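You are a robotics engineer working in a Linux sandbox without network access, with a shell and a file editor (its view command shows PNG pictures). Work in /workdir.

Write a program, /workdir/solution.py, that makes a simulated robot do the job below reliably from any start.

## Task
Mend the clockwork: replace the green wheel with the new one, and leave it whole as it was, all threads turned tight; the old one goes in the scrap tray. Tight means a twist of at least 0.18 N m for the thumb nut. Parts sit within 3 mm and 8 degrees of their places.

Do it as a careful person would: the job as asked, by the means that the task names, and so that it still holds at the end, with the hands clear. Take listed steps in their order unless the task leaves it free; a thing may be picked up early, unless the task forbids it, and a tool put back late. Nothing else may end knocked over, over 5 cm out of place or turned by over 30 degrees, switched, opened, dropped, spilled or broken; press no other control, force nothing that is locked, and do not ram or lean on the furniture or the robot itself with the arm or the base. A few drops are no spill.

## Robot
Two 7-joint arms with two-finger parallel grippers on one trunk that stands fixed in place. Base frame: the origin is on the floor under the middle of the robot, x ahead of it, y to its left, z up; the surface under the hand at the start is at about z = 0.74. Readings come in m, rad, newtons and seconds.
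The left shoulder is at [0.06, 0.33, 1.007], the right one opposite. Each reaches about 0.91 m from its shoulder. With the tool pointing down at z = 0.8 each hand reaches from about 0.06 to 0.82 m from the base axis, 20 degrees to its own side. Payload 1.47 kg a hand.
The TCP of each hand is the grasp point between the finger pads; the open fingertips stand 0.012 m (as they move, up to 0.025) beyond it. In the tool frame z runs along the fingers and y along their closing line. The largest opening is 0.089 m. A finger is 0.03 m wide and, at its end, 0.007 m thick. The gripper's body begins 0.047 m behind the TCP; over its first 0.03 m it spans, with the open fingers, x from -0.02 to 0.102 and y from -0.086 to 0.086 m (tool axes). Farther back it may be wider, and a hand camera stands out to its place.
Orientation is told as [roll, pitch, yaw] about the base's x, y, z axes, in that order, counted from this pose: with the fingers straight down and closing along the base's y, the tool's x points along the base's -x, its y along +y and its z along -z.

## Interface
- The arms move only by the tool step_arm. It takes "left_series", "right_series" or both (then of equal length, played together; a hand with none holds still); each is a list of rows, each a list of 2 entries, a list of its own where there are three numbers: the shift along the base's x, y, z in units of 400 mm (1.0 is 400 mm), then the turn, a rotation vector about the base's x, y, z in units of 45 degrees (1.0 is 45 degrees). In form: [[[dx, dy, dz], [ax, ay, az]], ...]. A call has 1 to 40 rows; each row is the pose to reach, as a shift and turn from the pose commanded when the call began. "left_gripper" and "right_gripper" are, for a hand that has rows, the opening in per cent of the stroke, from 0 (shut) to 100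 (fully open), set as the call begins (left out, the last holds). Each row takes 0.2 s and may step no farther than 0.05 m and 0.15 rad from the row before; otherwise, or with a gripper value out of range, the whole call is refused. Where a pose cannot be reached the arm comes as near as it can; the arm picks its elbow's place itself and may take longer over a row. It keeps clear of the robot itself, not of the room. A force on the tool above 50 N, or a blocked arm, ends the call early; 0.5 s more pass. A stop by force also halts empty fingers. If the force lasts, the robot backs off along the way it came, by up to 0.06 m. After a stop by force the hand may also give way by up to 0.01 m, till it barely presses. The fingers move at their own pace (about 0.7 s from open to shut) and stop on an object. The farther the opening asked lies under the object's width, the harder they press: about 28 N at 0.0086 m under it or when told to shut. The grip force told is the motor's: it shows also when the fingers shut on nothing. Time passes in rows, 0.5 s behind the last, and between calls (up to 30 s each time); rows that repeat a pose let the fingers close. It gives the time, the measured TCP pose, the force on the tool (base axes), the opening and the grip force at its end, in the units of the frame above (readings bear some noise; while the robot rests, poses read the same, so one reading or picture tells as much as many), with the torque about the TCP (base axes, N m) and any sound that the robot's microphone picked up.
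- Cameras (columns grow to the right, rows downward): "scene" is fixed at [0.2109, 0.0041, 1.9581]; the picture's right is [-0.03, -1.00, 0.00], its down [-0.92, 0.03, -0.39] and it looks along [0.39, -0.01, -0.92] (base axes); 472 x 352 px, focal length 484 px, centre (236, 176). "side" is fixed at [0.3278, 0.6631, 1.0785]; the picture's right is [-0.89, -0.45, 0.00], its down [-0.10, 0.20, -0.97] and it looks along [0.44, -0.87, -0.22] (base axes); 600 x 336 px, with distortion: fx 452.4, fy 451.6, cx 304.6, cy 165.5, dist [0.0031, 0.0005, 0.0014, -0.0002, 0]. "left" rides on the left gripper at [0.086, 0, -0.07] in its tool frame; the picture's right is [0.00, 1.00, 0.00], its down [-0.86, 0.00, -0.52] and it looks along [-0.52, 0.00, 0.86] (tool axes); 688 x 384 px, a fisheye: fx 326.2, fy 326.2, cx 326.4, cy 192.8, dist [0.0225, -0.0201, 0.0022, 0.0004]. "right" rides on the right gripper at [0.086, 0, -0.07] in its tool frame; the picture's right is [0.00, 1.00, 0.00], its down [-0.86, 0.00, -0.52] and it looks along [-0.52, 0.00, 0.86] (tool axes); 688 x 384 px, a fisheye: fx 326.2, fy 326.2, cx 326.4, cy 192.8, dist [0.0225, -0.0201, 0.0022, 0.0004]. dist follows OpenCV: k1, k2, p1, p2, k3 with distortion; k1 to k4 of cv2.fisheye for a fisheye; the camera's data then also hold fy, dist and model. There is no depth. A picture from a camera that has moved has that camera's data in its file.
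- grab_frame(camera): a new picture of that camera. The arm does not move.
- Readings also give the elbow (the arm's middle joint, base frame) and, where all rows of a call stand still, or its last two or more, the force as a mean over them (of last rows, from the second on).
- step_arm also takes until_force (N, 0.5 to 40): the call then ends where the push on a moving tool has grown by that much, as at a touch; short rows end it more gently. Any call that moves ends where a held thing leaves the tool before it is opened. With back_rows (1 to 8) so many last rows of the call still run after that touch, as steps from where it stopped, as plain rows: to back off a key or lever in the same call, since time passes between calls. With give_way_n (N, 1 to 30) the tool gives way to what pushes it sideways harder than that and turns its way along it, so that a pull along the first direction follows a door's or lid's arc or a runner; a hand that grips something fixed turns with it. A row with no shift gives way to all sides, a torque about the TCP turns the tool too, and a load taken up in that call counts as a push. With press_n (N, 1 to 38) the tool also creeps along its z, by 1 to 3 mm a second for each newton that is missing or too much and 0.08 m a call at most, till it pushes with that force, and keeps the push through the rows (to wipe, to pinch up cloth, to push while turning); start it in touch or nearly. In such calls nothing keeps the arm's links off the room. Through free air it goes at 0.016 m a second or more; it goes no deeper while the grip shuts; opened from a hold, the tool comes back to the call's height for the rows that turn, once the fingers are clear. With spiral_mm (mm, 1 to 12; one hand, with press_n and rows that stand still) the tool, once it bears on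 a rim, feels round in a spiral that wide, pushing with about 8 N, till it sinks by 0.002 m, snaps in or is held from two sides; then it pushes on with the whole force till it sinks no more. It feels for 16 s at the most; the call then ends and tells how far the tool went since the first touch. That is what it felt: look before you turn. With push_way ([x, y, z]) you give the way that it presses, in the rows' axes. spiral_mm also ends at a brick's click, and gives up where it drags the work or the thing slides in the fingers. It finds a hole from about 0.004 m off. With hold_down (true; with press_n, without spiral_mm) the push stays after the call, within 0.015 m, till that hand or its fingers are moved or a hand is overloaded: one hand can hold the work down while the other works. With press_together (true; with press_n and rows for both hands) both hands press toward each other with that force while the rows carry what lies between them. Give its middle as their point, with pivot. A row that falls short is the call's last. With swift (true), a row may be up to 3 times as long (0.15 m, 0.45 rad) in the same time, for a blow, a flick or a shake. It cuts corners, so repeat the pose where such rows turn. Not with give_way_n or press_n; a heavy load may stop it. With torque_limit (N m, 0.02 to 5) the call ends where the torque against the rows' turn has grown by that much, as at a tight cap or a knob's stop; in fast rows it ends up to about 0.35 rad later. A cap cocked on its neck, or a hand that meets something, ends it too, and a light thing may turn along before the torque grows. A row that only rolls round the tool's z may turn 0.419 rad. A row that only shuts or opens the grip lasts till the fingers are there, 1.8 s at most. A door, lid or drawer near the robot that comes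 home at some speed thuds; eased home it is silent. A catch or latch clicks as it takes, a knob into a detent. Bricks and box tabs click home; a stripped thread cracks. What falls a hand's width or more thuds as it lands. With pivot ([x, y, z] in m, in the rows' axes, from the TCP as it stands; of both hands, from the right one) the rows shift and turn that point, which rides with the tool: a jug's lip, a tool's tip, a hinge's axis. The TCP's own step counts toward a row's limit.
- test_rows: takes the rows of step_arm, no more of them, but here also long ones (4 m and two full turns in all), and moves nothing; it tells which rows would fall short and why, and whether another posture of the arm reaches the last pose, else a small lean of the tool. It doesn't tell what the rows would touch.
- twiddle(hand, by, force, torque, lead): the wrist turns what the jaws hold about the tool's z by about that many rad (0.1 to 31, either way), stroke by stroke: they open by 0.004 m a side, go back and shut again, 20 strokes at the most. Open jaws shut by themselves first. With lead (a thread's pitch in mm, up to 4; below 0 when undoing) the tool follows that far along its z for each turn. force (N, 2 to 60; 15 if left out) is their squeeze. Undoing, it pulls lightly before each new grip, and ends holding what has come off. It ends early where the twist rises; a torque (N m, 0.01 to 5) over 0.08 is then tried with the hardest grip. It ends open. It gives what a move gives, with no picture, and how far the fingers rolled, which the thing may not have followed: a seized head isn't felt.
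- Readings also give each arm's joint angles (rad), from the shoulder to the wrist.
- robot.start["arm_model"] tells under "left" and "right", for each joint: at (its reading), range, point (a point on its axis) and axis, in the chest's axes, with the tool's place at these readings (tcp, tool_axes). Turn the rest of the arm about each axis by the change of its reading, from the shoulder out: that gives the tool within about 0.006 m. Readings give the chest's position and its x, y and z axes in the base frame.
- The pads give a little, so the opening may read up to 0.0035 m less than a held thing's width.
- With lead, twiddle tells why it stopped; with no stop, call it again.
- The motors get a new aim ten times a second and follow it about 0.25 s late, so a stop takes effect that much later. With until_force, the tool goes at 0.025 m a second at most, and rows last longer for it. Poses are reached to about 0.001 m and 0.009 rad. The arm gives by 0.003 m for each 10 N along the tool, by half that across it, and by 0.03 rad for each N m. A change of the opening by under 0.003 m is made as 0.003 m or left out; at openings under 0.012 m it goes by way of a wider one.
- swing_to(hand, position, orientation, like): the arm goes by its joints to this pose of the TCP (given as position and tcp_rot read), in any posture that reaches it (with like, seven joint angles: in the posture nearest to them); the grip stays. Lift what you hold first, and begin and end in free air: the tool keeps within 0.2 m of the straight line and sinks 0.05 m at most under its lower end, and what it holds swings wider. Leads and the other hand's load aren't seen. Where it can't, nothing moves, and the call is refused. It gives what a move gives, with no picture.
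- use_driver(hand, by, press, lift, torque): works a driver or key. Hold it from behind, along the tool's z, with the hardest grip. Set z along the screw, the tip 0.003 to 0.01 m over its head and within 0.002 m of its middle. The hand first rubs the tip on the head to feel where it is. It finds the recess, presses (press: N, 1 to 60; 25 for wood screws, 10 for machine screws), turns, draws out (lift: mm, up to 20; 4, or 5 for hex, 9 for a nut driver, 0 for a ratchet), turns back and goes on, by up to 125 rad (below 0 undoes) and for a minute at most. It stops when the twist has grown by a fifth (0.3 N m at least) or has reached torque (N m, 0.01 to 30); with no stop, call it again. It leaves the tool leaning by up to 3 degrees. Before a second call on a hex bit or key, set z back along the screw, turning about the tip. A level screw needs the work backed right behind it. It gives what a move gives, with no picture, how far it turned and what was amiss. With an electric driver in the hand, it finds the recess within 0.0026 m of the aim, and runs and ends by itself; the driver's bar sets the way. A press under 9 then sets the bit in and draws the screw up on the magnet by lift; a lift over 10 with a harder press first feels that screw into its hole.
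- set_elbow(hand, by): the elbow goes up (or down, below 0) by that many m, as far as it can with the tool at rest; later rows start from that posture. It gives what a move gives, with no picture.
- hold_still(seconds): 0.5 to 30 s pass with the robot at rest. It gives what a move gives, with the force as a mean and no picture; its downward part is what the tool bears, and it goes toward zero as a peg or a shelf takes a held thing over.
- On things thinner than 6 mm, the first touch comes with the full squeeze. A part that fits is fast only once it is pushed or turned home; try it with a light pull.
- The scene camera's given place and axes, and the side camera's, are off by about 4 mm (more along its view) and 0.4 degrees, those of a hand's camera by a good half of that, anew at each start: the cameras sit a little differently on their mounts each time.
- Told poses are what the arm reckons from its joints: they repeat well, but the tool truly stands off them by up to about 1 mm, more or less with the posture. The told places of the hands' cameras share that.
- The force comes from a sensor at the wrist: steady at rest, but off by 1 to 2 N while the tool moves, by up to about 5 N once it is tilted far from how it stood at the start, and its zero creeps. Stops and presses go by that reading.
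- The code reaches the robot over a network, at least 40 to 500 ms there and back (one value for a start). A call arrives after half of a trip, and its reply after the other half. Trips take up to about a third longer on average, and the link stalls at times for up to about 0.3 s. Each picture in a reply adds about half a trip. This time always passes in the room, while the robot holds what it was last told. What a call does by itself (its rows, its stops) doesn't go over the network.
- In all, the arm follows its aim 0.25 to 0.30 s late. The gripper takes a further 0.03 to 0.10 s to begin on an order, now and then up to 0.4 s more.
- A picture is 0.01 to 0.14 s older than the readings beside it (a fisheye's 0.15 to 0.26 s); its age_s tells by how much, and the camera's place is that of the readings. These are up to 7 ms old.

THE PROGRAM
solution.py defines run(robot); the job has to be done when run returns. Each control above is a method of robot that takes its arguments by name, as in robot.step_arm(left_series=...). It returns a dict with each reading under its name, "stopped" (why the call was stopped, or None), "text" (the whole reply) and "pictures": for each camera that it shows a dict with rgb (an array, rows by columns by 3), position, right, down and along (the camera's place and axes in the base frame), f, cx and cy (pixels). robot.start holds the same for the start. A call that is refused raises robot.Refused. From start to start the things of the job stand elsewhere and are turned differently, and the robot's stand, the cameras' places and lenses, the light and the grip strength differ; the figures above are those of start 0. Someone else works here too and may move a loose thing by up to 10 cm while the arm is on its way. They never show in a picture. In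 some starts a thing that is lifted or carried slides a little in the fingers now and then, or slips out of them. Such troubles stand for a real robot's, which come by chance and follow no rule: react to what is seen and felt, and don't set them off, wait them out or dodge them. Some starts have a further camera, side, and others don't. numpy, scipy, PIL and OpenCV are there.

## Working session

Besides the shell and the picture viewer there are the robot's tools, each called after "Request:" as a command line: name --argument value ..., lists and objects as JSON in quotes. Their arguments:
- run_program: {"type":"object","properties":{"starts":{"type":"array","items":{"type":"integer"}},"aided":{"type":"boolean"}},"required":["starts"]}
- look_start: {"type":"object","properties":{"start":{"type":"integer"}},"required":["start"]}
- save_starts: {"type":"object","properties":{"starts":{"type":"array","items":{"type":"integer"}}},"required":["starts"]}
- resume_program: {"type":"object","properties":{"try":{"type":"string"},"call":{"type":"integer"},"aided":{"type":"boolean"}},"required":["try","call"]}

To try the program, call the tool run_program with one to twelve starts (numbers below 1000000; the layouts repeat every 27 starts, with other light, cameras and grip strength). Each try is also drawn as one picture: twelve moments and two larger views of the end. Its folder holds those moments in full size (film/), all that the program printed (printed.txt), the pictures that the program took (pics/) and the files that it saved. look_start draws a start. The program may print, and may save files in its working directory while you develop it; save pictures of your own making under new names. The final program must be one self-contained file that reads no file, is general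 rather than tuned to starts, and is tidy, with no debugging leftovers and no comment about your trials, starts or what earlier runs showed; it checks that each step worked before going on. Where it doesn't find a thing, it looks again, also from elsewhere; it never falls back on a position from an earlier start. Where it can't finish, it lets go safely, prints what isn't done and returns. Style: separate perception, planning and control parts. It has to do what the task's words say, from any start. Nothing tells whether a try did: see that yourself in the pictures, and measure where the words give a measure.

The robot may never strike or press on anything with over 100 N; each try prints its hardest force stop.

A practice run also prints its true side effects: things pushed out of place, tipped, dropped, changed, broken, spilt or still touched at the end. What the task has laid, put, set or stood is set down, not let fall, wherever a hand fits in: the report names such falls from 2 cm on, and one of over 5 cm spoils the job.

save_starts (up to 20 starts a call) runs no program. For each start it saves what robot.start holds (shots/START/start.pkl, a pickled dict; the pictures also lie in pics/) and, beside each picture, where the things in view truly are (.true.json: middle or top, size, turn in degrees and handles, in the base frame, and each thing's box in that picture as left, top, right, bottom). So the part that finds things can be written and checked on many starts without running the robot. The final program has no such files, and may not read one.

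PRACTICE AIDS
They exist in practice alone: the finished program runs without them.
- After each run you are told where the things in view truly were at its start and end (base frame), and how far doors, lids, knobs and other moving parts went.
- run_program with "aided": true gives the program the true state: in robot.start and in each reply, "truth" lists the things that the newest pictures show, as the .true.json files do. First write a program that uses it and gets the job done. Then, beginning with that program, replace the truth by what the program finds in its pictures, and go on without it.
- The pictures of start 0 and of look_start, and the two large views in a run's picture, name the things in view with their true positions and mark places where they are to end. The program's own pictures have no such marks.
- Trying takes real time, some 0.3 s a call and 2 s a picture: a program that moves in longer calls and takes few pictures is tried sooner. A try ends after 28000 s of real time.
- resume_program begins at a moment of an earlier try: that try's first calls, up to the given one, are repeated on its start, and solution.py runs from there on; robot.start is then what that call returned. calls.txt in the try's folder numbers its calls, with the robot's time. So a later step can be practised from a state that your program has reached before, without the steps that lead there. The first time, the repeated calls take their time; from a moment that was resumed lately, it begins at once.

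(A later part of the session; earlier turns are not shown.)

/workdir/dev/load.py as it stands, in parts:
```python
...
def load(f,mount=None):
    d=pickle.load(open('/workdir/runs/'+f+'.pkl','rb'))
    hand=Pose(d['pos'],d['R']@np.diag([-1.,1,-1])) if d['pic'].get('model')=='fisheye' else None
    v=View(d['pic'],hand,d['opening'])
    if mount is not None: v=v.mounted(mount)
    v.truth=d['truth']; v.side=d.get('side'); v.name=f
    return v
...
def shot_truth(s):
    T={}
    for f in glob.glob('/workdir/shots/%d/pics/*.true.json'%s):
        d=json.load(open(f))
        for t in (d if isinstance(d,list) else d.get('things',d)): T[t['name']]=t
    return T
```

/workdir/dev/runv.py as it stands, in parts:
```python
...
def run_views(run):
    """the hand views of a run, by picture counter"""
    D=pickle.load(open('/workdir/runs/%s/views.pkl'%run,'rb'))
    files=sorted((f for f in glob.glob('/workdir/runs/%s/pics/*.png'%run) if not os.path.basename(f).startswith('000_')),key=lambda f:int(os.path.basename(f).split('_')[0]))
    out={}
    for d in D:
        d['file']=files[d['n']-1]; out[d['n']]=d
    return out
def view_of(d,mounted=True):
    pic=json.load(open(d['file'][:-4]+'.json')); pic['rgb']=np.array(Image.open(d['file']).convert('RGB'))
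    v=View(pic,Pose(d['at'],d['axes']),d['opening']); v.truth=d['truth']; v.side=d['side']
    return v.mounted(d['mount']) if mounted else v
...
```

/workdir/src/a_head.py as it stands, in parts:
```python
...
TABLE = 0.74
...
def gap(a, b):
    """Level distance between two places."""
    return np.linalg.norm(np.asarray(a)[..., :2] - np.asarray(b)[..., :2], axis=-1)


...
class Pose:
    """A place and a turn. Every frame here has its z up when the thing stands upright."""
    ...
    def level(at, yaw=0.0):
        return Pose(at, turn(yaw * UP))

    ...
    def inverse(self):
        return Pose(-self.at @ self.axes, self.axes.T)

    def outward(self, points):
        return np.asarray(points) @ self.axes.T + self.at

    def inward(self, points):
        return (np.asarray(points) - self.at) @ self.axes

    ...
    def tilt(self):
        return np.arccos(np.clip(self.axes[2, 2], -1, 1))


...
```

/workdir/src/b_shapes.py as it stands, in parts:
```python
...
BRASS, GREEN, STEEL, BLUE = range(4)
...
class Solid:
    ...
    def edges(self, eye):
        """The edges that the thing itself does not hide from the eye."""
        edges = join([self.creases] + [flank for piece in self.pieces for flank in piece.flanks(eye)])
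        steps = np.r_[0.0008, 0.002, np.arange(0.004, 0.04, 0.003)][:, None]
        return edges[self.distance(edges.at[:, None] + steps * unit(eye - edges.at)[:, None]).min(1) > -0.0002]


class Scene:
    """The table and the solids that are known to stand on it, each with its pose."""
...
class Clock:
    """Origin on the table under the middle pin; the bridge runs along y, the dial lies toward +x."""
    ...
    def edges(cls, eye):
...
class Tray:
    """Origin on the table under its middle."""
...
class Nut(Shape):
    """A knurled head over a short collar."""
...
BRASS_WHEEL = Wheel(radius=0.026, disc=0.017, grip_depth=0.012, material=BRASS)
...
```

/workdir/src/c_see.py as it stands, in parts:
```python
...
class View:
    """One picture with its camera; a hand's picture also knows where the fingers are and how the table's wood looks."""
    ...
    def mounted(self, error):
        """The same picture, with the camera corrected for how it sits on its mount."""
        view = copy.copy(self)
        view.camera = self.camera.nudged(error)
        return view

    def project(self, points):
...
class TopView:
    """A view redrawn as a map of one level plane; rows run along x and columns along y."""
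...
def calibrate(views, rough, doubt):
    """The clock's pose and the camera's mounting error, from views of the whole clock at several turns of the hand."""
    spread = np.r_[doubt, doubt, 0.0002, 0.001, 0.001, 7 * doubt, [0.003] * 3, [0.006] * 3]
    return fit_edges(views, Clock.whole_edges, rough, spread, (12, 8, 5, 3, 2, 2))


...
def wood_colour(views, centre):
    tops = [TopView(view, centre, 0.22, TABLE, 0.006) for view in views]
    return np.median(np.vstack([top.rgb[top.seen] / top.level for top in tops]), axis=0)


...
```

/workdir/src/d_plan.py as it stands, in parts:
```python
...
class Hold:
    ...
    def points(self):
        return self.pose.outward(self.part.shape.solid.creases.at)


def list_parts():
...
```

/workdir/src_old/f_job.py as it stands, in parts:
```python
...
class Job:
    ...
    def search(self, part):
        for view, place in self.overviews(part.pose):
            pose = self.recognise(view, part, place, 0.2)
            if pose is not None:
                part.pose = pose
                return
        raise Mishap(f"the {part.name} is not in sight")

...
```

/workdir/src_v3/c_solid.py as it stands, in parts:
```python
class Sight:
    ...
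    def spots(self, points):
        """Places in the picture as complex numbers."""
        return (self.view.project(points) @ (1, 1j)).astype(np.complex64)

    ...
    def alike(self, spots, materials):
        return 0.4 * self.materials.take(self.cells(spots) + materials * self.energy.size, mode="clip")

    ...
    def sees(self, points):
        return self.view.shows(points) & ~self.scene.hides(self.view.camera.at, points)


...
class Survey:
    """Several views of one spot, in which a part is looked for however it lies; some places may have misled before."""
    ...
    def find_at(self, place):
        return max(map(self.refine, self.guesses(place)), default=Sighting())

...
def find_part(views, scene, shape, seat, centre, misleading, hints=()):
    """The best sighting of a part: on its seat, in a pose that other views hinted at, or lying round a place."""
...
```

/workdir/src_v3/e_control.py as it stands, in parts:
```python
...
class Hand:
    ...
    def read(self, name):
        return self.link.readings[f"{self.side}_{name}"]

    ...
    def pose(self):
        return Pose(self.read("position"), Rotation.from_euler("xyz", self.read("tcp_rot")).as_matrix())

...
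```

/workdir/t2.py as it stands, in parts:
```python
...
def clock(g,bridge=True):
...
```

View /workdir/m1.png

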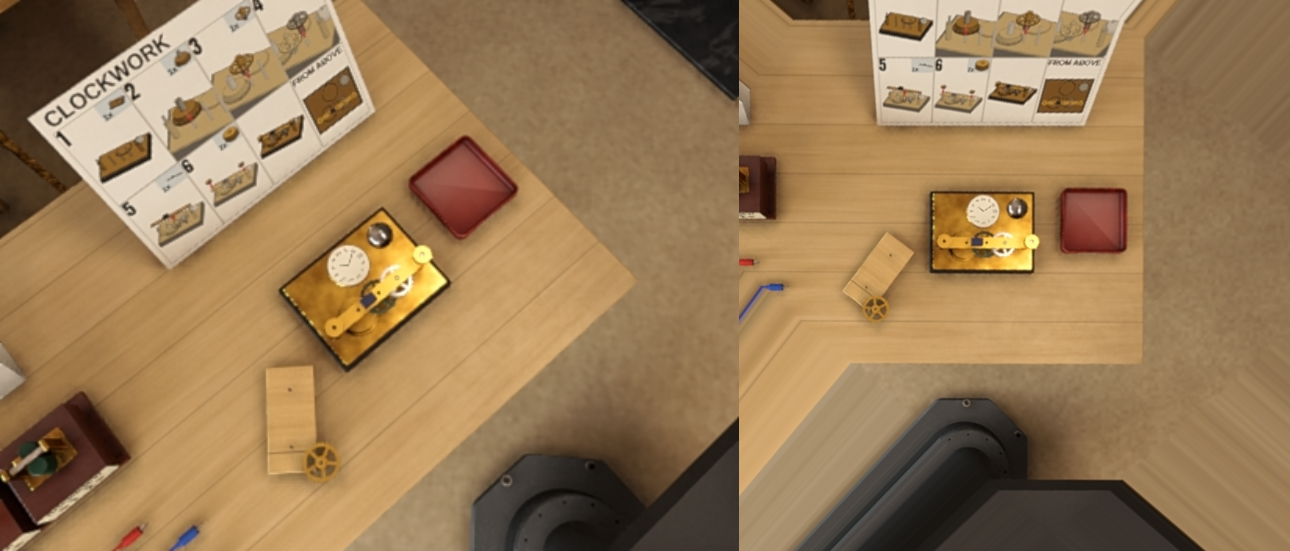

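View /workdir/runs/021_start1010/film.png

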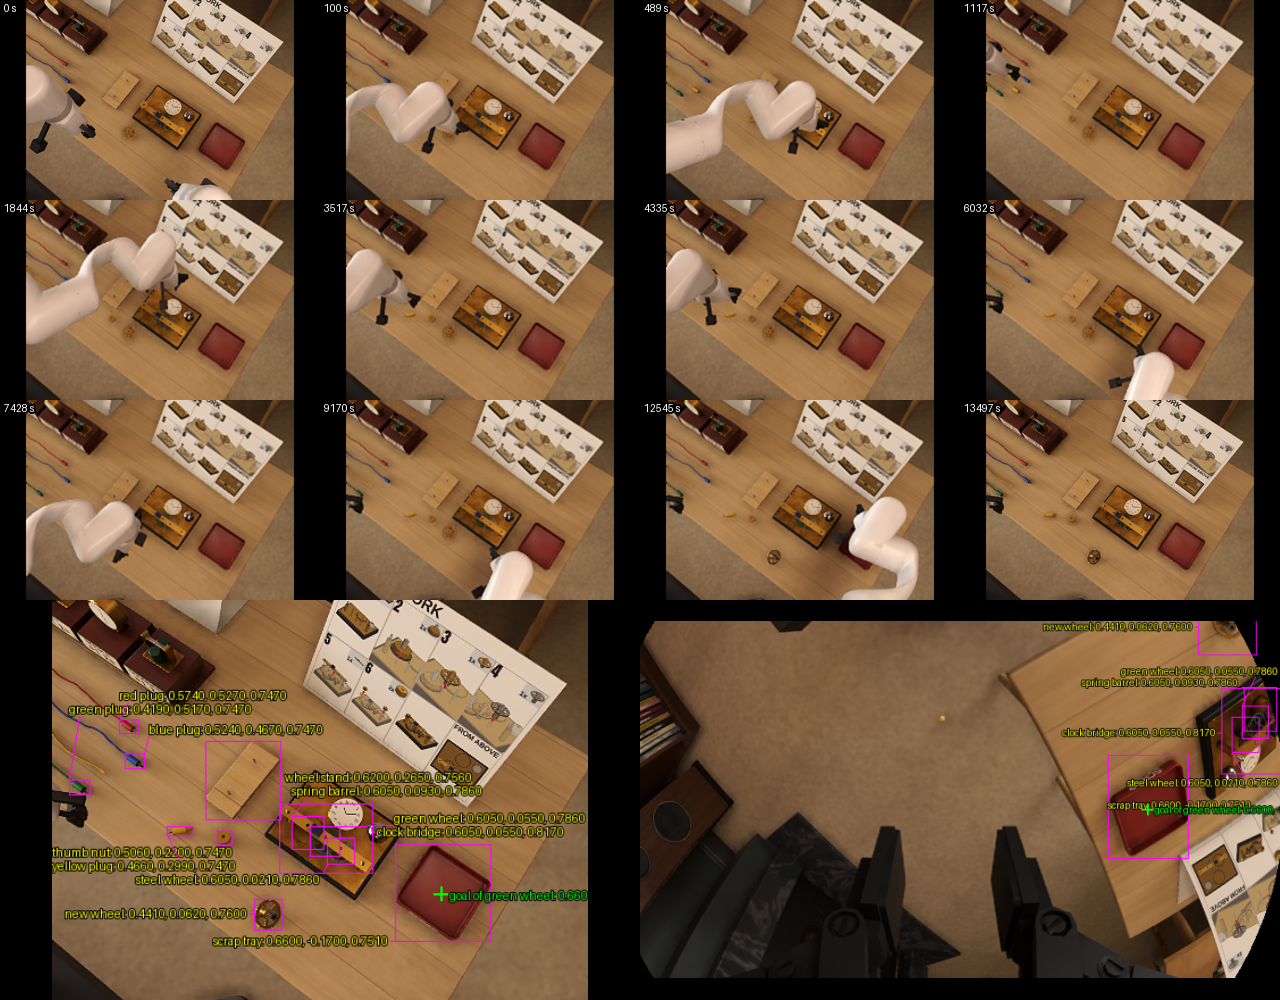

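```bash
cd /workdir && ls runs/021_start1010/pics/*.png | sed 's/.*\///' | sort -n | head -50 | tr '\n' ' '; echo; sed -n '150,200p' runs/021_start1010/calls.txt | tr '\n' ';'; grep -h -B3 -A3 "slipped" runs/018*/printed.txt | grep -E "slipped|grip|held|SOUND|find" | cut -c1-150 | head -50
```

```text
000_left.png 000_right.png 000_scene.png 000_side.png 003_scene.png 005_left.png 009_left.png 013_left.png 016_left.png 022_right.png 026_right.png 030_right.png 033_right.png 037_right.png 038_scene.png 040_right.png 044_left.png 048_left.png 051_left.png 055_left.png 059_left.png 063_left.png 066_left.png 070_left.png 074_left.png 078_left.png 136_left.png 144_left.png 149_right.png 152_right.png 215_right.png 218_right.png 221_right.png 224_right.png 228_right.png 231_right.png 234_right.png 237_right.png 242_left.png 245_left.png 248_left.png 251_left.png 255_left.png 258_left.png 261_left.png 264_left.png 268_left.png 271_left.png 274_left.png 277_left.png 
150 283.3 s step_arm;151 284.5 s step_arm;152 287.9 s step_arm;153 289.2 s step_arm;154 292.9 s step_arm;155 294.4 s step_arm;156 297.8 s step_arm;157 299.1 s step_arm;158 302.7 s step_arm;159 304.0 s step_arm;160 307.4 s step_arm;161 308.6 s step_arm;162 312.1 s step_arm;163 313.4 s step_arm;164 316.8 s step_arm;165 318.1 s step_arm;166 321.5 s step_arm;167 323.0 s step_arm;168 326.5 s step_arm;169 328.2 s step_arm;170 329.5 s step_arm;171 330.6 s step_arm;172 332.3 s step_arm;173 333.9 s step_arm;174 337.0 s step_arm;175 340.8 s step_arm;176 342.0 s swing_to;177 343.6 s step_arm;178 344.7 s swing_to;179 348.5 s step_arm;180 348.8 s grab_frame;181 350.7 s step_arm;182 352.1 s step_arm;183 352.4 s grab_frame;184 354.2 s step_arm;185 355.6 s step_arm;186 355.9 s grab_frame;187 357.7 s step_arm;188 359.2 s step_arm;189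 359.5 s grab_frame;190 392.8 s step_arm;191 394.9 s step_arm;192 395.2 s grab_frame;193 397.0 s step_arm;194 398.4 s step_arm;195 398.7 s grab_frame;196 400.6 s step_arm;197 402.0 s step_arm;198 402.3 s grab_frame;199 404.1 s step_arm;200 405.5 s step_arm; 353.7 #216   grip left steel wheel [605.5  21.7 822.5] op 0.0139 gf 27.7 F [-0.9, -0.5, 0.3] j 
 356.4 #217    stop: step_arm stopped in row 12 (left hand): the held thing left the tool; the commanded pose is now the measured one
Could not take off the steel wheel yet: the steel wheel slipped.
 365.2 #222 == find the steel wheel
 377.6 #233   v38 find steel wheel round [605.4  22.4] score 0.52 [605.1   22.15 786.51] tilt0 T[0.605, 0.021, 0.786] y-90 tilt0 1s
 435.8 #274   grip right green wheel [605.1  53.9 819.1] op 0.0139 gf 27.8 F [0.2, -0.2, -0.1] j 
 437.9 #275    stop: step_arm stopped in row 9 (right hand): the held thing left the tool; the commanded pose is now the measured one
Could not put the green wheel in the scrap tray yet: the green wheel slipped.
 450.0 #281 == find the green wheel
 462.0 #292   v48 find green wheel round [604.7  54.5] score 0.52 [605.14  55.92 786.5 ] tilt0 T[0.605, 0.055, 0.786] y-90 tilt0 1s
 329.1 #170    SOUND {'heard': 'thud'}
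 329.1 #170    stop: step_arm stopped in row 5 (right hand): the held thing left the tool; the commanded pose is now the measured one
Could not take off the right thumb nut yet: the right thumb nut slipped.
 339.9 #176 == find the right thumb nut
 352.0 #187   v30 find left thumb nut round [ 545.2 -119.8] score 0.62 [556.03 -81.94 753.17] tilt90 T[0.555, -0.082, 0.753] y-148 tilt90 2s
 684.5 #428   grip left left thumb nut [558.  106.7 767.7] op 0.0252 gf 27.8 F [-0.2, -0.2, -0.1] j 
 686.2 #429    stop: step_arm stopped in row 6 (left hand): the held thing left the tool; the commanded pose is now the measured one
Could not fit the left thumb nut yet: the left thumb nut slipped.
 698.8 #435 == find the left thumb nut
 710.9 #446   v64 find left thumb nut round [557.6 106.8] score 0.92 [561.56 106.33 747.61] tilt1 T[0.561, 0.107, 0.747] y77 tilt0 2s
 863.8 #527   grip right right thumb nut [499.8 -69.7 767.9] op 0.0255 gf 28.3 F [0.2, -0.3, 0.0] j 
 865.3 #528    stop: step_arm stopped in row 5 (right hand): the held thing left the tool; the commanded pose is now the measured one
Could not fit the right thumb nut yet: the right thumb nut slipped.
 878.0 #534 == find the right thumb nut
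 890.1 #545   v72 find left thumb nut round [499.3 -69.6] score 0.90 [505.25 -71.55 747.77] tilt1 T[0.504, -0.072, 0.747] y-157 tilt0 2s
 521.0 #333   grip left steel wheel [484.8 157.1 796.8] op 0.014 gf 28.1 F [0.2, -0.2, -0.2] j 
 523.1 #334    stop: step_arm stopped in row 8 (left hand): the held thing left the tool; the commanded pose is now the measured one
Could not fit the steel wheel yet: the steel wheel slipped.
 534.5 #340 == find the steel wheel
 546.0 #351   v53 find steel wheel round [484.2 156.9] score 0.40 [503.99 138.99 756.92] tilt60 T[0.505, 0.139, 0.756] y-66 tilt60 54s
 589.2 #363   v57 find steel wheel round [474.21 185.21] score 0.32 [629.56 156.48 817.94] tilt31 T[0.505, 0.139, 0.756] y-66 tilt60 53s
```

```bash
cd /workdir && cat > dev/bare.py <<'E'
exec(open('/workdir/dev/runv.py').read())
import time
def pic(f):
    p=json.load(open(f[:-4]+'.json')); p['rgb']=np.array(Image.open(f).convert('RGB')); return p
_d=run_views('020_start5')[3]; _CAM=Pose(_d['at'],_d['axes']).inverse()@view_of(_d,False).camera
def bare_views(run):
    fs=sorted((f for f in glob.glob('/workdir/runs/%s/pics/*.png'%run) if not os.path.basename(f).startswith('000_') and 'scene' not in f),key=lambda f:int(os.path.basename(f).split('_')[0]))
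    return fs
def bare(f,mount=None,wood=None,opening=0.089):
    p=pic(f); v=View(p,View(p).camera@_CAM.inverse(),opening,wood); v.side='left' if 'left' in f else 'right'; v.name=os.path.basename(f)
    return v if mount is None else v.mounted(mount)
E
cat > t30.py <<'E'
exec(open('/workdir/dev/bare.py').read())
from multiprocessing import Pool
fs=bare_views('021_start1010'); clock=Pose.level((0.605,0.055,0.74)); cal={}
for k in (0,4):
    vs=[bare(f) for f in fs[k:k+4]]; fit=calibrate(vs,clock,0.004); cal[vs[0].side]=(fit.mount,wood_colour([v.mounted(fit.mount) for v in vs],clock.at),fit.pose)
k0=[i for i,f in enumerate(fs) if '215_right' in f][0]
def work(k):
    side='left' if 'left' in fs[k] else 'right'; m,w,c=cal[side]
    vs=[bare(f,m,w) for f in fs[k:k+4]]; place=np.mean([v.hand.at for v in vs],0)
    P=list_parts(); sc=Scene([(Clock.solid,c),(Tray.solid,Pose((0.66,-0.17,0.74))),(Nut.solid,Pose((0.506,0.22,0.755))),(BRASS_WHEEL.solid,Pose((0.502,0.131,0.781)))]+[(p.shape.solid,c@p.seat) for p in P[2:5]])
    r=find_part(vs,sc,Nut,c@P[1].seat,place,[])
    return '%s %s %.2f %s tilt %d'%(vs[0].name,np.round(place[:2]*1e3),r.score,np.round(r.pose.outward(Nut.middle)*1e3),np.degrees(r.pose.tilt))
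with Pool(2) as P:
    for s in P.imap(work,range(k0,k0+4*14,4)): print(s,flush=True)
E
timeout 560 python3 t30.py; echo true nut scores; grep -h "find left thumb nut round" runs/01[89]*/printed.txt runs/020*/printed.txt | python3 -c "
import sys,re,numpy as np
T=[];F=[]
for l in sys.stdin:
    m=re.search(r'score (\S+) \[(.*?)\] tilt(\d+) T\[(.*?)\]',l)
    if not m: continue
    p=np.array(m[2].split(),float); t=np.array(m[4].split(','),float)*1e3
    (T if np.linalg.norm(p-t)<5 else F).append(float(m[1]))
print(sorted(T)); print(sorted(F))"
```

```text
215_right.png [495. -21.] 0.39 [567.  42. 779.] tilt 85
228_right.png [ 485. -116.] 0.41 [574.  39. 785.] tilt 142
242_left.png [571.  37.] 0.37 [583.  28. 785.] tilt 112
255_left.png [475.  84.] 0.39 [577.  84. 791.] tilt 132
268_left.png [557.  77.] 0.40 [584. 102. 808.] tilt 68
281_left.png [635.  54.] 0.35 [688.  89. 783.] tilt 87
295_right.png [ 655. -146.] 0.40 [635. -42. 779.] tilt 110
309_left.png [633.  14.] 0.35 [657.  16. 781.] tilt 64
323_right.png [705. -71.] 0.39 [656. -35. 776.] tilt 105
336_right.png [604. -11.] 0.47 [685.  90. 781.] tilt 60
350_left.png [576. 254.] 0.43 [583. 152. 780.] tilt 109
363_left.png [582. 157.] 0.38 [689.  18. 777.] tilt 50
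376_left.png [732. 162.] 0.39 [693. 102. 781.] tilt 129
388_left.png [623. 136.] 0.38 [573.  36. 787.] tilt 64
true nut scores
[0.44, 0.46, 0.46, 0.47, 0.49, 0.53, 0.54, 0.54, 0.55, 0.55, 0.55, 0.55, 0.56, 0.59, 0.62, 0.78, 0.79, 0.81, 0.82, 0.82, 0.83, 0.83, 0.83, 0.84, 0.84, 0.84, 0.85, 0.85, 0.85, 0.85, 0.86, 0.86, 0.87, 0.88, 0.88, 0.88, 0.88, 0.88, 0.88, 0.89, 0.89, 0.89, 0.89, 0.89, 0.89, 0.9, 0.9, 0.9, 0.9, 0.9, 0.9, 0.9, 0.9, 0.91, 0.91, 0.91, 0.91, 0.91, 0.91, 0.92, 0.92, 0.92, 0.92, 0.92, 0.92, 0.93, 0.94]
[0.41]
```

```bash
cd /workdir && cat > t31.py <<'E'
exec(open('t30.py').read().split('with Pool')[0])
ks=[]
for k in range(k0,k0+330):
    c=[bare(f).hand.at for f in fs[k:k+4]]
    if np.ptp(c,axis=0).max()<0.03 and c[0][1]>0.3 and abs(c[0][2]-0.89)<0.01: ks.append(k)
with Pool(2) as P:
    for s in P.imap(work,ks[:8]): print(s,flush=True)
E
timeout 560 python3 t31.py;  grep -h "find .* round" runs/01[89]*/printed.txt runs/020*/printed.txt | python3 -c "
import sys,re,numpy as np,collections
D=collections.defaultdict(list)
for l in sys.stdin:
    m=re.search(r'find (.*) round.*score (\S+) \[(.*?)\] tilt(\d+) T\[(.*?)\]',l)
    if not m: continue
    p=np.array(m[3].split(),float); t=np.array(m[5].split(','),float)*1e3
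    D[m[1],bool(np.linalg.norm(p-t)<6)].append((float(m[2]),int(p[2]),int(m[4])))
for k in sorted(D): print(k,len(D[k]),sorted(D[k])[:12] if k[1] else sorted(D[k])[-6:])"
```

```text
401_left.png [476. 374.] 0.39 [473. 473. 753.] tilt 109
414_left.png [478. 472.] 0.41 [473. 473. 753.] tilt 110
427_left.png [666. 384.] 0.31 [690. 502. 756.] tilt 62
649_left.png [476. 374.] 0.44 [470. 473. 756.] tilt 73
662_left.png [666. 384.] 0.35 [772. 521. 753.] tilt 104
887_left.png [476. 374.] 0.42 [502. 229. 758.] tilt 5
899_left.png [463. 473.] 0.50 [468. 474. 753.] tilt 77
911_left.png [666. 384.] 0.43 [489. 467. 760.] tilt 143
('bridge', False) 150 [(0.38, 749, 174), (0.38, 749, 174), (0.38, 784, 168), (0.38, 784, 170), (0.38, 785, 169), (0.39, 753, 168)]
('bridge', True) 40 [(0.58, 751, 4), (0.59, 750, 3), (0.62, 749, 3), (0.62, 749, 3), (0.63, 749, 2), (0.63, 775, 2), (0.64, 748, 0), (0.64, 749, 1), (0.65, 816, 0), (0.65, 817, 0), (0.66, 749, 0), (0.66, 749, 1)]
('green wheel', False) 22 [(0.26, 764, 128), (0.29, 761, 58), (0.3, 760, 46), (0.31, 760, 55), (0.31, 763, 129), (0.34, 815, 128)]
('green wheel', True) 49 [(0.37, 759, 46), (0.37, 760, 139), (0.4, 759, 45), (0.41, 759, 139), (0.41, 764, 139), (0.42, 759, 46), (0.42, 759, 139), (0.42, 764, 138), (0.42, 764, 139), (0.42, 764, 139), (0.42, 765, 139), (0.43, 759, 46)]
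('left thumb nut', False) 1 [(0.41, 778, 101)]
('left thumb nut', True) 67 [(0.44, 753, 92), (0.46, 753, 89), (0.46, 753, 89), (0.47, 753, 89), (0.49, 754, 88), (0.53, 753, 89), (0.54, 753, 90), (0.54, 753, 92), (0.55, 752, 89), (0.55, 752, 90), (0.55, 753, 90), (0.55, 754, 89)]
('new wheel', False) 14 [(0.28, 788, 134), (0.29, 773, 89), (0.29, 786, 3), (0.33, 790, 71), (0.39, 757, 47), (0.41, 758, 47)]
('new wheel', True) 61 [(0.37, 762, 0), (0.4, 760, 1), (0.42, 760, 1), (0.42, 761, 136), (0.44, 759, 47), (0.45, 761, 0), (0.46, 759, 46), (0.46, 759, 47), (0.47, 759, 139), (0.47, 772, 0), (0.48, 758, 47), (0.48, 761, 0)]
('steel wheel', False) 20 [(0.37, 756, 51), (0.37, 772, 50), (0.38, 764, 103), (0.39, 759, 48), (0.39, 760, 47), (0.39, 768, 44)]
('steel wheel', True) 28 [(0.37, 757, 56), (0.38, 756, 58), (0.4, 755, 57), (0.4, 756, 58), (0.4, 756, 60), (0.45, 756, 57), (0.45, 756, 58), (0.45, 757, 59), (0.45, 760, 145), (0.48, 756, 58), (0.49, 786, 0), (0.49, 786, 0)]
```

```bash
cd /workdir && grep -H -E "find (steel|new) wheel round" runs/01[89]*/printed.txt runs/020*/printed.txt | python3 -c "
import sys,re,numpy as np
for l in sys.stdin:
    m=re.search(r'find (.*) round.*score (\S+) \[(.*?)\] tilt(\d+) T\[(.*?)\]',l)
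    if not m: continue
    p=np.array(m[3].split(),float); t=np.array(m[5].split(','),float)*1e3
    if np.linalg.norm(p-t)>=6 and float(m[2])>0.33: print(re.sub(' +',' ',l[5:].strip().replace('/printed.txt','')))"
cat > t32.py <<'E'
exec(open('t30.py').read().split('with Pool')[0])
def scene_of(d,skip):
    P={p.name:p for p in list_parts()}; clock=Pose(*d['clock'])
    th=[(Clock.solid,clock),(Tray.solid,Pose(*d['tray']))]
    for n,pose,seated,lost,standing in d['parts']:
        if not lost: th.append((P[n].shape.solid,clock@P[n].seat if seated else Pose(*pose)))
    return Scene(th)
def cover(S,pose):
    core,mat=Nut.solid.core; out=[]
    for s in S.sights:
        pts=pose.outward(core); seen=s.sees(pts)
        if seen.mean()>0.5:
            e=pose.outward(Nut.solid.edges(pose.inward(s.view.camera.at)).at); c=pose.outward(Nut.middle)
            hull=cv2.convexHull(s.view.project(e).astype(np.float32)); m=np.zeros(s.energy.shape,np.uint8); cv2.fillConvexPoly(m,np.round(hull).astype(np.int32),1)
            inner=cv2.erode(m,np.ones((3,3)))>0; halo=(cv2.dilate(m,np.ones((11,11)))>0)&~(cv2.dilate(m,np.ones((5,5)))>0)
            out.append((s.alike(s.spots(pts),mat)[seen].mean()/0.4,s.materials[BRASS][inner].mean(),s.materials[BRASS][halo].mean()))
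    return np.mean(out,0)
cases=[]
for f in sorted(glob.glob('runs/01[89]*/printed.txt')+glob.glob('runs/020*/printed.txt')):
    for l in open(f):
        m=re.search(r'v(\d+) find left thumb nut round.*score (\S+) \[(.*?)\] tilt(\d+)',l)
        if m and float(m[2])<0.8: cases.append((f.split('/')[1],int(m[1]),np.array(m[3].split(),float)/1e3,float(m[2])))
def w(c):
    if isinstance(c,str):
        k=[i for i,f in enumerate(fs) if c in f][0]; m,wd,cl=cal['left']; S=Survey([bare(f,m,wd) for f in fs[k:k+4]],Scene([(Clock.solid,cl)]),Nut); r=S.find_at(np.array((0.47,0.473,0.753)))
        return 'PLUG %.2f %s'%(r.score,cover(S,r.pose))
    V=run_views(c[0]); vs=[]
    for n in range(c[1]-3,c[1]+1):
        v=view_of(V[n]); v.wood=V[n]['wood']; vs.append(v)
    S=Survey(vs,scene_of(V[c[1]],None),Nut); r=S.find_at(c[2])
    return '%s v%d %.2f/%.2f z%.0f t%d %s'%(c[0],c[1],c[3],r.score,c[2][2]*1e3,np.degrees(r.pose.tilt),cover(S,r.pose))
with Pool(2) as P:
    for s in P.imap(w,['/401_','/414_','/649_','/899_','/887_']+cases): print(s,flush=True)
E
timeout 560 python3 t32.py
```

```text
020_start0:1563.1 #764 v152 find new wheel round [814.46 -44.74] score 0.39 [ 913.1 -174.85 757.05] tilt47 T[0.465, 0.078, 0.76] y-114 tilt138 51s
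020_start0:1606.7 #776 v156 find new wheel round [ 928.1 -175.52] score 0.41 [ 911.5 -175.11 758.42] tilt47 T[0.465, 0.078, 0.76] y-114 tilt138 52s
020_start13: 797.1 #469 v82 find steel wheel round [380.4 -96.44] score 0.36 [227.09 33.09 765.06] tilt131 T[0.613, -0.188, 0.761] y-128 tilt146 53s
020_start13:1181.9 #608 v121 find steel wheel round [400.38 50.9 ] score 0.37 [236.37 111.65 756.68] tilt51 T[0.517, -0.155, 0.756] y101 tilt60 53s
020_start13:1226.0 #620 v125 find steel wheel round [684.92 4.69] score 0.39 [844.35 34.78 768.61] tilt44 T[0.517, -0.155, 0.756] y101 tilt60 53s
020_start13:1268.7 #632 v129 find steel wheel round [858.31 31.32] score 0.35 [855.26 48.23 758.12] tilt53 T[0.517, -0.155, 0.756] y101 tilt60 54s
020_start13:1318.0 #645 v133 find steel wheel round [814.81 -95.47] score 0.39 [859.83 56.16 759.9 ] tilt48 T[0.517, -0.155, 0.756] y101 tilt60 52s
020_start13:1367.5 #658 v137 find steel wheel round [874.63 52.51] score 0.38 [862.67 53.95 764.37] tilt103 T[0.517, -0.155, 0.756] y101 tilt60 51s
020_start13:1453.8 #682 v145 find steel wheel round [815.04 104.53] score 0.37 [846.29 145.26 772.32] tilt50 T[0.517, -0.155, 0.756] y101 tilt60 51s
020_start13:1496.2 #694 v149 find steel wheel round [861.79 141.75] score 0.34 [850.23 -26.33 771.16] tilt95 T[0.517, -0.155, 0.756] y101 tilt60 51s
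020_start13:1583.0 #718 v157 find steel wheel round [442.22 222.23] score 0.34 [338.61 108.06 761.57] tilt89 T[0.517, -0.155, 0.756] y101 tilt60 50s
020_start13:1627.2 #730 v161 find steel wheel round [715.31 334.65] score 0.39 [597.33 449.89 760.84] tilt47 T[0.517, -0.155, 0.756] y101 tilt60 51s
020_start13:1670.4 #742 v165 find steel wheel round [582.32 452.19] score 0.36 [735.14 500.35 760.71] tilt48 T[0.517, -0.155, 0.756] y101 tilt60 50s
PLUG 0.37 [0.78 0.68 0.07]
PLUG 0.41 [0.95 0.85 0.11]
PLUG 0.11 [0.8  0.7  0.06]
PLUG 0.45 [0.95 0.85 0.13]
PLUG 0.14 [0.87 0.8  0.08]
018_start17 v30 0.62/0.57 z753 t93 [0.99 0.97 0.  ]
019_start21 v33 0.53/0.53 z753 t89 [0.79 0.8  0.  ]
019_start21 v37 0.59/0.58 z753 t90 [0.82 0.82 0.  ]
019_start7 v40 0.56/0.56 z753 t89 [0.83 0.86 0.  ]
020_start10 v30 0.79/0.79 z748 t179 [0.77 0.8  0.  ]
020_start10 v37 0.55/0.55 z753 t89 [0.91 0.91 0.  ]
020_start10 v96 0.75/0.75 z748 t178 [0.61 0.66 0.  ]
020_start10 v103 0.55/0.55 z753 t89 [0.84 0.86 0.  ]
020_start11 v30 0.79/0.79 z748 t179 [1.   0.99 0.  ]
020_start11 v34 0.75/0.75 z747 t179 [0.67 0.69 0.  ]
020_start11 v41 0.55/0.54 z752 t90 [0.86 0.86 0.  ]
020_start12 v30 0.78/0.78 z774 t2 [0.74 0.77 0.64]
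020_start20 v26 0.49/0.45 z754 t90 [0.89 0.84 0.  ]
020_start20 v30 0.54/0.54 z754 t90 [0.96 0.93 0.  ]
020_start20 v34 0.46/0.49 z754 t89 [0.83 0.77 0.  ]
020_start20 v38 0.44/0.43 z753 t91 [0.65 0.7  0.  ]
020_start20 v42 0.47/0.47 z754 t89 [0.81 0.77 0.  ]
020_start20 v46 0.54/0.55 z753 t92 [0.85 0.77 0.01]
020_start20 v50 0.46/0.45 z754 t89 [0.81 0.77 0.  ]
020_start20 v54 0.41/0.37 z778 t86 [1.   0.99 0.54]
020_start20 v58 0.55/0.54 z754 t90 [0.91 0.88 0.  ]
```

Request:
save_starts --starts '[2000,2001,2002,2003,2004,2005,2006,2007,2008,2009,2010,2011,2012,2013,2014,2015,2016,2017,2018,2019]'

```text
shots/2000: start.pkl, pics/000_scene.true.json, pics/000_right.true.json, pics/000_left.true.json, pics/000_side.true.json
shots/2001: start.pkl, pics/000_scene.true.json, pics/000_right.true.json, pics/000_left.true.json, pics/000_side.true.json
shots/2002: start.pkl, pics/000_scene.true.json, pics/000_right.true.json, pics/000_left.true.json, pics/000_side.true.json
shots/2003: start.pkl, pics/000_scene.true.json, pics/000_right.true.json, pics/000_left.true.json, pics/000_side.true.json
shots/2004: start.pkl, pics/000_scene.true.json, pics/000_right.true.json, pics/000_left.true.json, pics/000_side.true.json
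shots/2005: start.pkl, pics/000_scene.true.json, pics/000_right.true.json, pics/000_left.true.json, pics/000_side.true.json
shots/2006: start.pkl, pics/000_scene.true.json, pics/000_right.true.json, pics/000_left.true.json, pics/000_side.true.json
shots/2007: start.pkl, pics/000_scene.true.json, pics/000_right.true.json, pics/000_left.true.json, pics/000_side.true.json
shots/2008: start.pkl, pics/000_scene.true.json, pics/000_right.true.json, pics/000_left.true.json, pics/000_side.true.json
shots/2009: start.pkl, pics/000_scene.true.json, pics/000_right.true.json, pics/000_left.true.json, pics/000_side.true.json
shots/2010: start.pkl, pics/000_scene.true.json, pics/000_right.true.json, pics/000_left.true.json, pics/000_side.true.json
shots/2011: start.pkl, pics/000_scene.true.json, pics/000_right.true.json, pics/000_left.true.json, pics/000_side.true.json
shots/2012: start.pkl, pics/000_scene.true.json, pics/000_right.true.json, pics/000_left.true.json, pics/000_side.true.json
shots/2013: start.pkl, pics/000_scene.true.json, pics/000_right.true.json, pics/000_left.true.json, pics/000_side.true.json
shots/2014: start.pkl, pics/000_scene.true.json, pics/000_right.true.json, pics/000_left.true.json, pics/000_side.true.json
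shots/2015: start.pkl, pics/000_scene.true.json, pics/000_right.true.json, pics/000_left.true.json, pics/000_side.true.json
shots/2016: start.pkl, pics/000_scene.true.json, pics/000_right.true.json, pics/000_left.true.json, pics/000_side.true.json
shots/2017: start.pkl, pics/000_scene.true.json, pics/000_right.true.json, pics/000_left.true.json, pics/000_side.true.json
shots/2018: start.pkl, pics/000_scene.true.json, pics/000_right.true.json, pics/000_left.true.json, pics/000_side.true.json
shots/2019: start.pkl, pics/000_scene.true.json, pics/000_right.true.json, pics/000_left.true.json, pics/000_side.true.json
```

Request:
save_starts --starts '[2020,2021,2022,2023,2024,2025,2026,2027,2028,2029,2030,2031,2032,2033,2034,2035,2036,2037,2038,2039]'

```text
shots/2020: start.pkl, pics/000_scene.true.json, pics/000_right.true.json, pics/000_left.true.json, pics/000_side.true.json
shots/2021: start.pkl, pics/000_scene.true.json, pics/000_right.true.json, pics/000_left.true.json, pics/000_side.true.json
shots/2022: start.pkl, pics/000_scene.true.json, pics/000_right.true.json, pics/000_left.true.json, pics/000_side.true.json
shots/2023: start.pkl, pics/000_scene.true.json, pics/000_right.true.json, pics/000_left.true.json, pics/000_side.true.json
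shots/2024: start.pkl, pics/000_scene.true.json, pics/000_right.true.json, pics/000_left.true.json, pics/000_side.true.json
shots/2025: start.pkl, pics/000_scene.true.json, pics/000_right.true.json, pics/000_left.true.json, pics/000_side.true.json
shots/2026: start.pkl, pics/000_scene.true.json, pics/000_right.true.json, pics/000_left.true.json, pics/000_side.true.json
shots/2027: start.pkl, pics/000_scene.true.json, pics/000_right.true.json, pics/000_left.true.json, pics/000_side.true.json
shots/2028: start.pkl, pics/000_scene.true.json, pics/000_right.true.json, pics/000_left.true.json, pics/000_side.true.json
shots/2029: start.pkl, pics/000_scene.true.json, pics/000_right.true.json, pics/000_left.true.json, pics/000_side.true.json
shots/2030: start.pkl, pics/000_scene.true.json, pics/000_right.true.json, pics/000_left.true.json, pics/000_side.true.json
shots/2031: start.pkl, pics/000_scene.true.json, pics/000_right.true.json, pics/000_left.true.json, pics/000_side.true.json
shots/2032: start.pkl, pics/000_scene.true.json, pics/000_right.true.json, pics/000_left.true.json, pics/000_side.true.json
shots/2033: start.pkl, pics/000_scene.true.json, pics/000_right.true.json, pics/000_left.true.json, pics/000_side.true.json
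shots/2034: start.pkl, pics/000_scene.true.json, pics/000_right.true.json, pics/000_left.true.json, pics/000_side.true.json
shots/2035: start.pkl, pics/000_scene.true.json, pics/000_right.true.json, pics/000_left.true.json, pics/000_side.true.json
shots/2036: start.pkl, pics/000_scene.true.json, pics/000_right.true.json, pics/000_left.true.json, pics/000_side.true.json
shots/2037: start.pkl, pics/000_scene.true.json, pics/000_right.true.json, pics/000_left.true.json, pics/000_side.true.json
shots/2038: start.pkl, pics/000_scene.true.json, pics/000_right.true.json, pics/000_left.true.json, pics/000_side.true.json
shots/2039: start.pkl, pics/000_scene.true.json, pics/000_right.true.json, pics/000_left.true.json, pics/000_side.true.json
```

Request:
save_starts --starts '[2040,2041,2042,2043,2044,2045,2046,2047,2048,2049,2050,2051,2052,2053,2054,2055,2056,2057,2058,2059]'

```text
shots/2040: start.pkl, pics/000_scene.true.json, pics/000_right.true.json, pics/000_left.true.json, pics/000_side.true.json
shots/2041: start.pkl, pics/000_scene.true.json, pics/000_right.true.json, pics/000_left.true.json, pics/000_side.true.json
shots/2042: start.pkl, pics/000_scene.true.json, pics/000_right.true.json, pics/000_left.true.json, pics/000_side.true.json
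shots/2043: start.pkl, pics/000_scene.true.json, pics/000_right.true.json, pics/000_left.true.json, pics/000_side.true.json
shots/2044: start.pkl, pics/000_scene.true.json, pics/000_right.true.json, pics/000_left.true.json, pics/000_side.true.json
shots/2045: start.pkl, pics/000_scene.true.json, pics/000_right.true.json, pics/000_left.true.json, pics/000_side.true.json
shots/2046: start.pkl, pics/000_scene.true.json, pics/000_right.true.json, pics/000_left.true.json, pics/000_side.true.json
shots/2047: start.pkl, pics/000_scene.true.json, pics/000_right.true.json, pics/000_left.true.json, pics/000_side.true.json
shots/2048: start.pkl, pics/000_scene.true.json, pics/000_right.true.json, pics/000_left.true.json, pics/000_side.true.json
shots/2049: start.pkl, pics/000_scene.true.json, pics/000_right.true.json, pics/000_left.true.json, pics/000_side.true.json
shots/2050: start.pkl, pics/000_scene.true.json, pics/000_right.true.json, pics/000_left.true.json, pics/000_side.true.json
shots/2051: start.pkl, pics/000_scene.true.json, pics/000_right.true.json, pics/000_left.true.json, pics/000_side.true.json
shots/2052: start.pkl, pics/000_scene.true.json, pics/000_right.true.json, pics/000_left.true.json, pics/000_side.true.json
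shots/2053: start.pkl, pics/000_scene.true.json, pics/000_right.true.json, pics/000_left.true.json, pics/000_side.true.json
shots/2054: start.pkl, pics/000_scene.true.json, pics/000_right.true.json, pics/000_left.true.json, pics/000_side.true.json
shots/2055: start.pkl, pics/000_scene.true.json, pics/000_right.true.json, pics/000_left.true.json, pics/000_side.true.json
shots/2056: start.pkl, pics/000_scene.true.json, pics/000_right.true.json, pics/000_left.true.json, pics/000_side.true.json
shots/2057: start.pkl, pics/000_scene.true.json, pics/000_right.true.json, pics/000_left.true.json, pics/000_side.true.json
shots/2058: start.pkl, pics/000_scene.true.json, pics/000_right.true.json, pics/000_left.true.json, pics/000_side.true.json
shots/2059: start.pkl, pics/000_scene.true.json, pics/000_right.true.json, pics/000_left.true.json, pics/000_side.true.json
```

```bash
cd /workdir; cat > t33.py <<'E'
exec(open('/workdir/dev/bare.py').read())
from multiprocessing import Pool
cv2.setNumThreads(1)
def true_at(s):
    t=shot_truth(s%27)['green wheel']; return np.array([*t.get('centre',t.get('middle'))[:2],TABLE])
F=[(int(f.split('/')[1]),f) for f in glob.glob('shots/*/pics/000_scene.png')]+[(int(f.split('start')[1].split('/')[0]),f) for f in glob.glob('runs/021*/pics/003_scene.png')]
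def marks(rgb,step):
    """thin dark lines, and pale patches"""
    light=np.log(rgb.max(2)+10).astype(np.float32); k=2*round(0.01/step)+1
    dark=np.minimum(cv2.morphologyEx(light,cv2.MORPH_BLACKHAT,np.ones((k,k),np.uint8)),1.0)
    return dark
def search(view,centre,half,yaws,step,mode):
    top = TopView(view, centre, half + 0.15, TABLE + Clock.plate_top, step)
    image = np.where(top.seen[..., None], top.rgb, np.median(top.rgb[top.seen], axis=0)).astype(np.float32)
    cells = round(0.15 / step)
    grid = np.stack(np.meshgrid(*[np.arange(-cells, cells + 1) * step] * 2, [0], indexing="ij"), -1)[:, :, 0]
    middle = np.array([(Clock.base[0] + Clock.base[1]) / 2, 0, 0])
    S=[];
    for yaw in yaws:
        local = Pose.level((0, 0, 0), yaw).inward(grid) + middle
        x, y = local[..., 0], np.abs(local[..., 1])
        sketch = np.full(grid.shape, (170, 125, 80), np.float32)
        for (front, back, side), colour in ((Clock.base, (25, 20, 18)), (Clock.plate, (135, 85, 25) if mode=='old' else (170,115,35))):
            sketch[(x > front) & (x < back) & (y < side)] = colour
        sketch[gap(local, Clock.dial) < Clock.dial_radius] = (215, 190, 160)
        sketch=cv2.GaussianBlur(sketch, (0, 0), 0.8)
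        f={'old':lambda a:a,'mid':lambda a:a,'blue':lambda a:a[...,2].copy(),'logblue':lambda a:np.log(a[...,2]+20),
           'fine':lambda a:(lambda l:l-cv2.GaussianBlur(l,(0,0),0.02/step))(np.log(a+20)),
           'fine8':lambda a:(lambda l:l-cv2.GaussianBlur(l,(0,0),0.04/step))(np.log(a+20))}[mode]
        if yaw==yaws[0]: im=f(image)
        S.append(cv2.matchTemplate(im, f(sketch), cv2.TM_CCOEFF_NORMED))
    return np.array(S),top.points[cells:-cells,cells:-cells]
MODES=['old','blue','logblue','fine','fine8']
def work(sf):
    s,f=sf; v=View(pic(f)); t=true_at(s)+(0.03,0,0); out=[]; yaws=np.radians(np.arange(-180,180,6))
    for mode in MODES:
        S,pts=search(v,(0.6,0),0.4,yaws,0.004,mode)
        ok=(gap(pts,t)<0.03)[None]&(np.abs(yaws)<0.16)[:,None,None]
        near=(gap(pts,t)<0.06)[None]&(np.abs(yaws)<0.4)[:,None,None]
        out.append((S[ok].max(),S[~near].max()))
    return out
if __name__=='__main__':
    with Pool(2) as P: R=np.array(P.map(work,F))
    for k,m in enumerate(MODES):
        d=R[:,k,0]-R[:,k,1]; o=np.argsort(d)[:5]
        print(m,'true',np.sort(R[:,k,0])[:4],'false',np.sort(R[:,k,1])[-3:],'margin',d[o],[F[i][0] for i in o],'median %.2f'%np.median(d))
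E
time timeout 570 python3 t33.py
```

```text
old true [0.31 0.33 0.45 0.46] false [0.6  0.6  0.62] margin [-0.09 -0.05 -0.    0.03  0.05] [2048, 18, 1009, 2055, 2046] median 0.15
blue true [0.41 0.43 0.56 0.57] false [0.75 0.75 0.76] margin [-0.06  0.    0.01  0.01  0.03] [18, 2048, 2046, 2027, 1009] median 0.09
logblue true [0.49 0.52 0.64 0.64] false [0.69 0.7  0.71] margin [0.   0.02 0.05 0.08 0.08] [18, 2048, 2046, 2055, 2027] median 0.15
fine true [0.43 0.45 0.45 0.47] false [0.56 0.56 0.58] margin [0.06 0.08 0.08 0.08 0.08] [2048, 7, 2006, 4, 2024] median 0.11
fine8 true [0.48 0.5  0.52 0.54] false [0.51 0.52 0.53] margin [0.12 0.16 0.17 0.17 0.17] [2048, 18, 4, 2001, 2024] median 0.21
real	1m32.386s
user	2m51.110s
sys	0m1.194s
```

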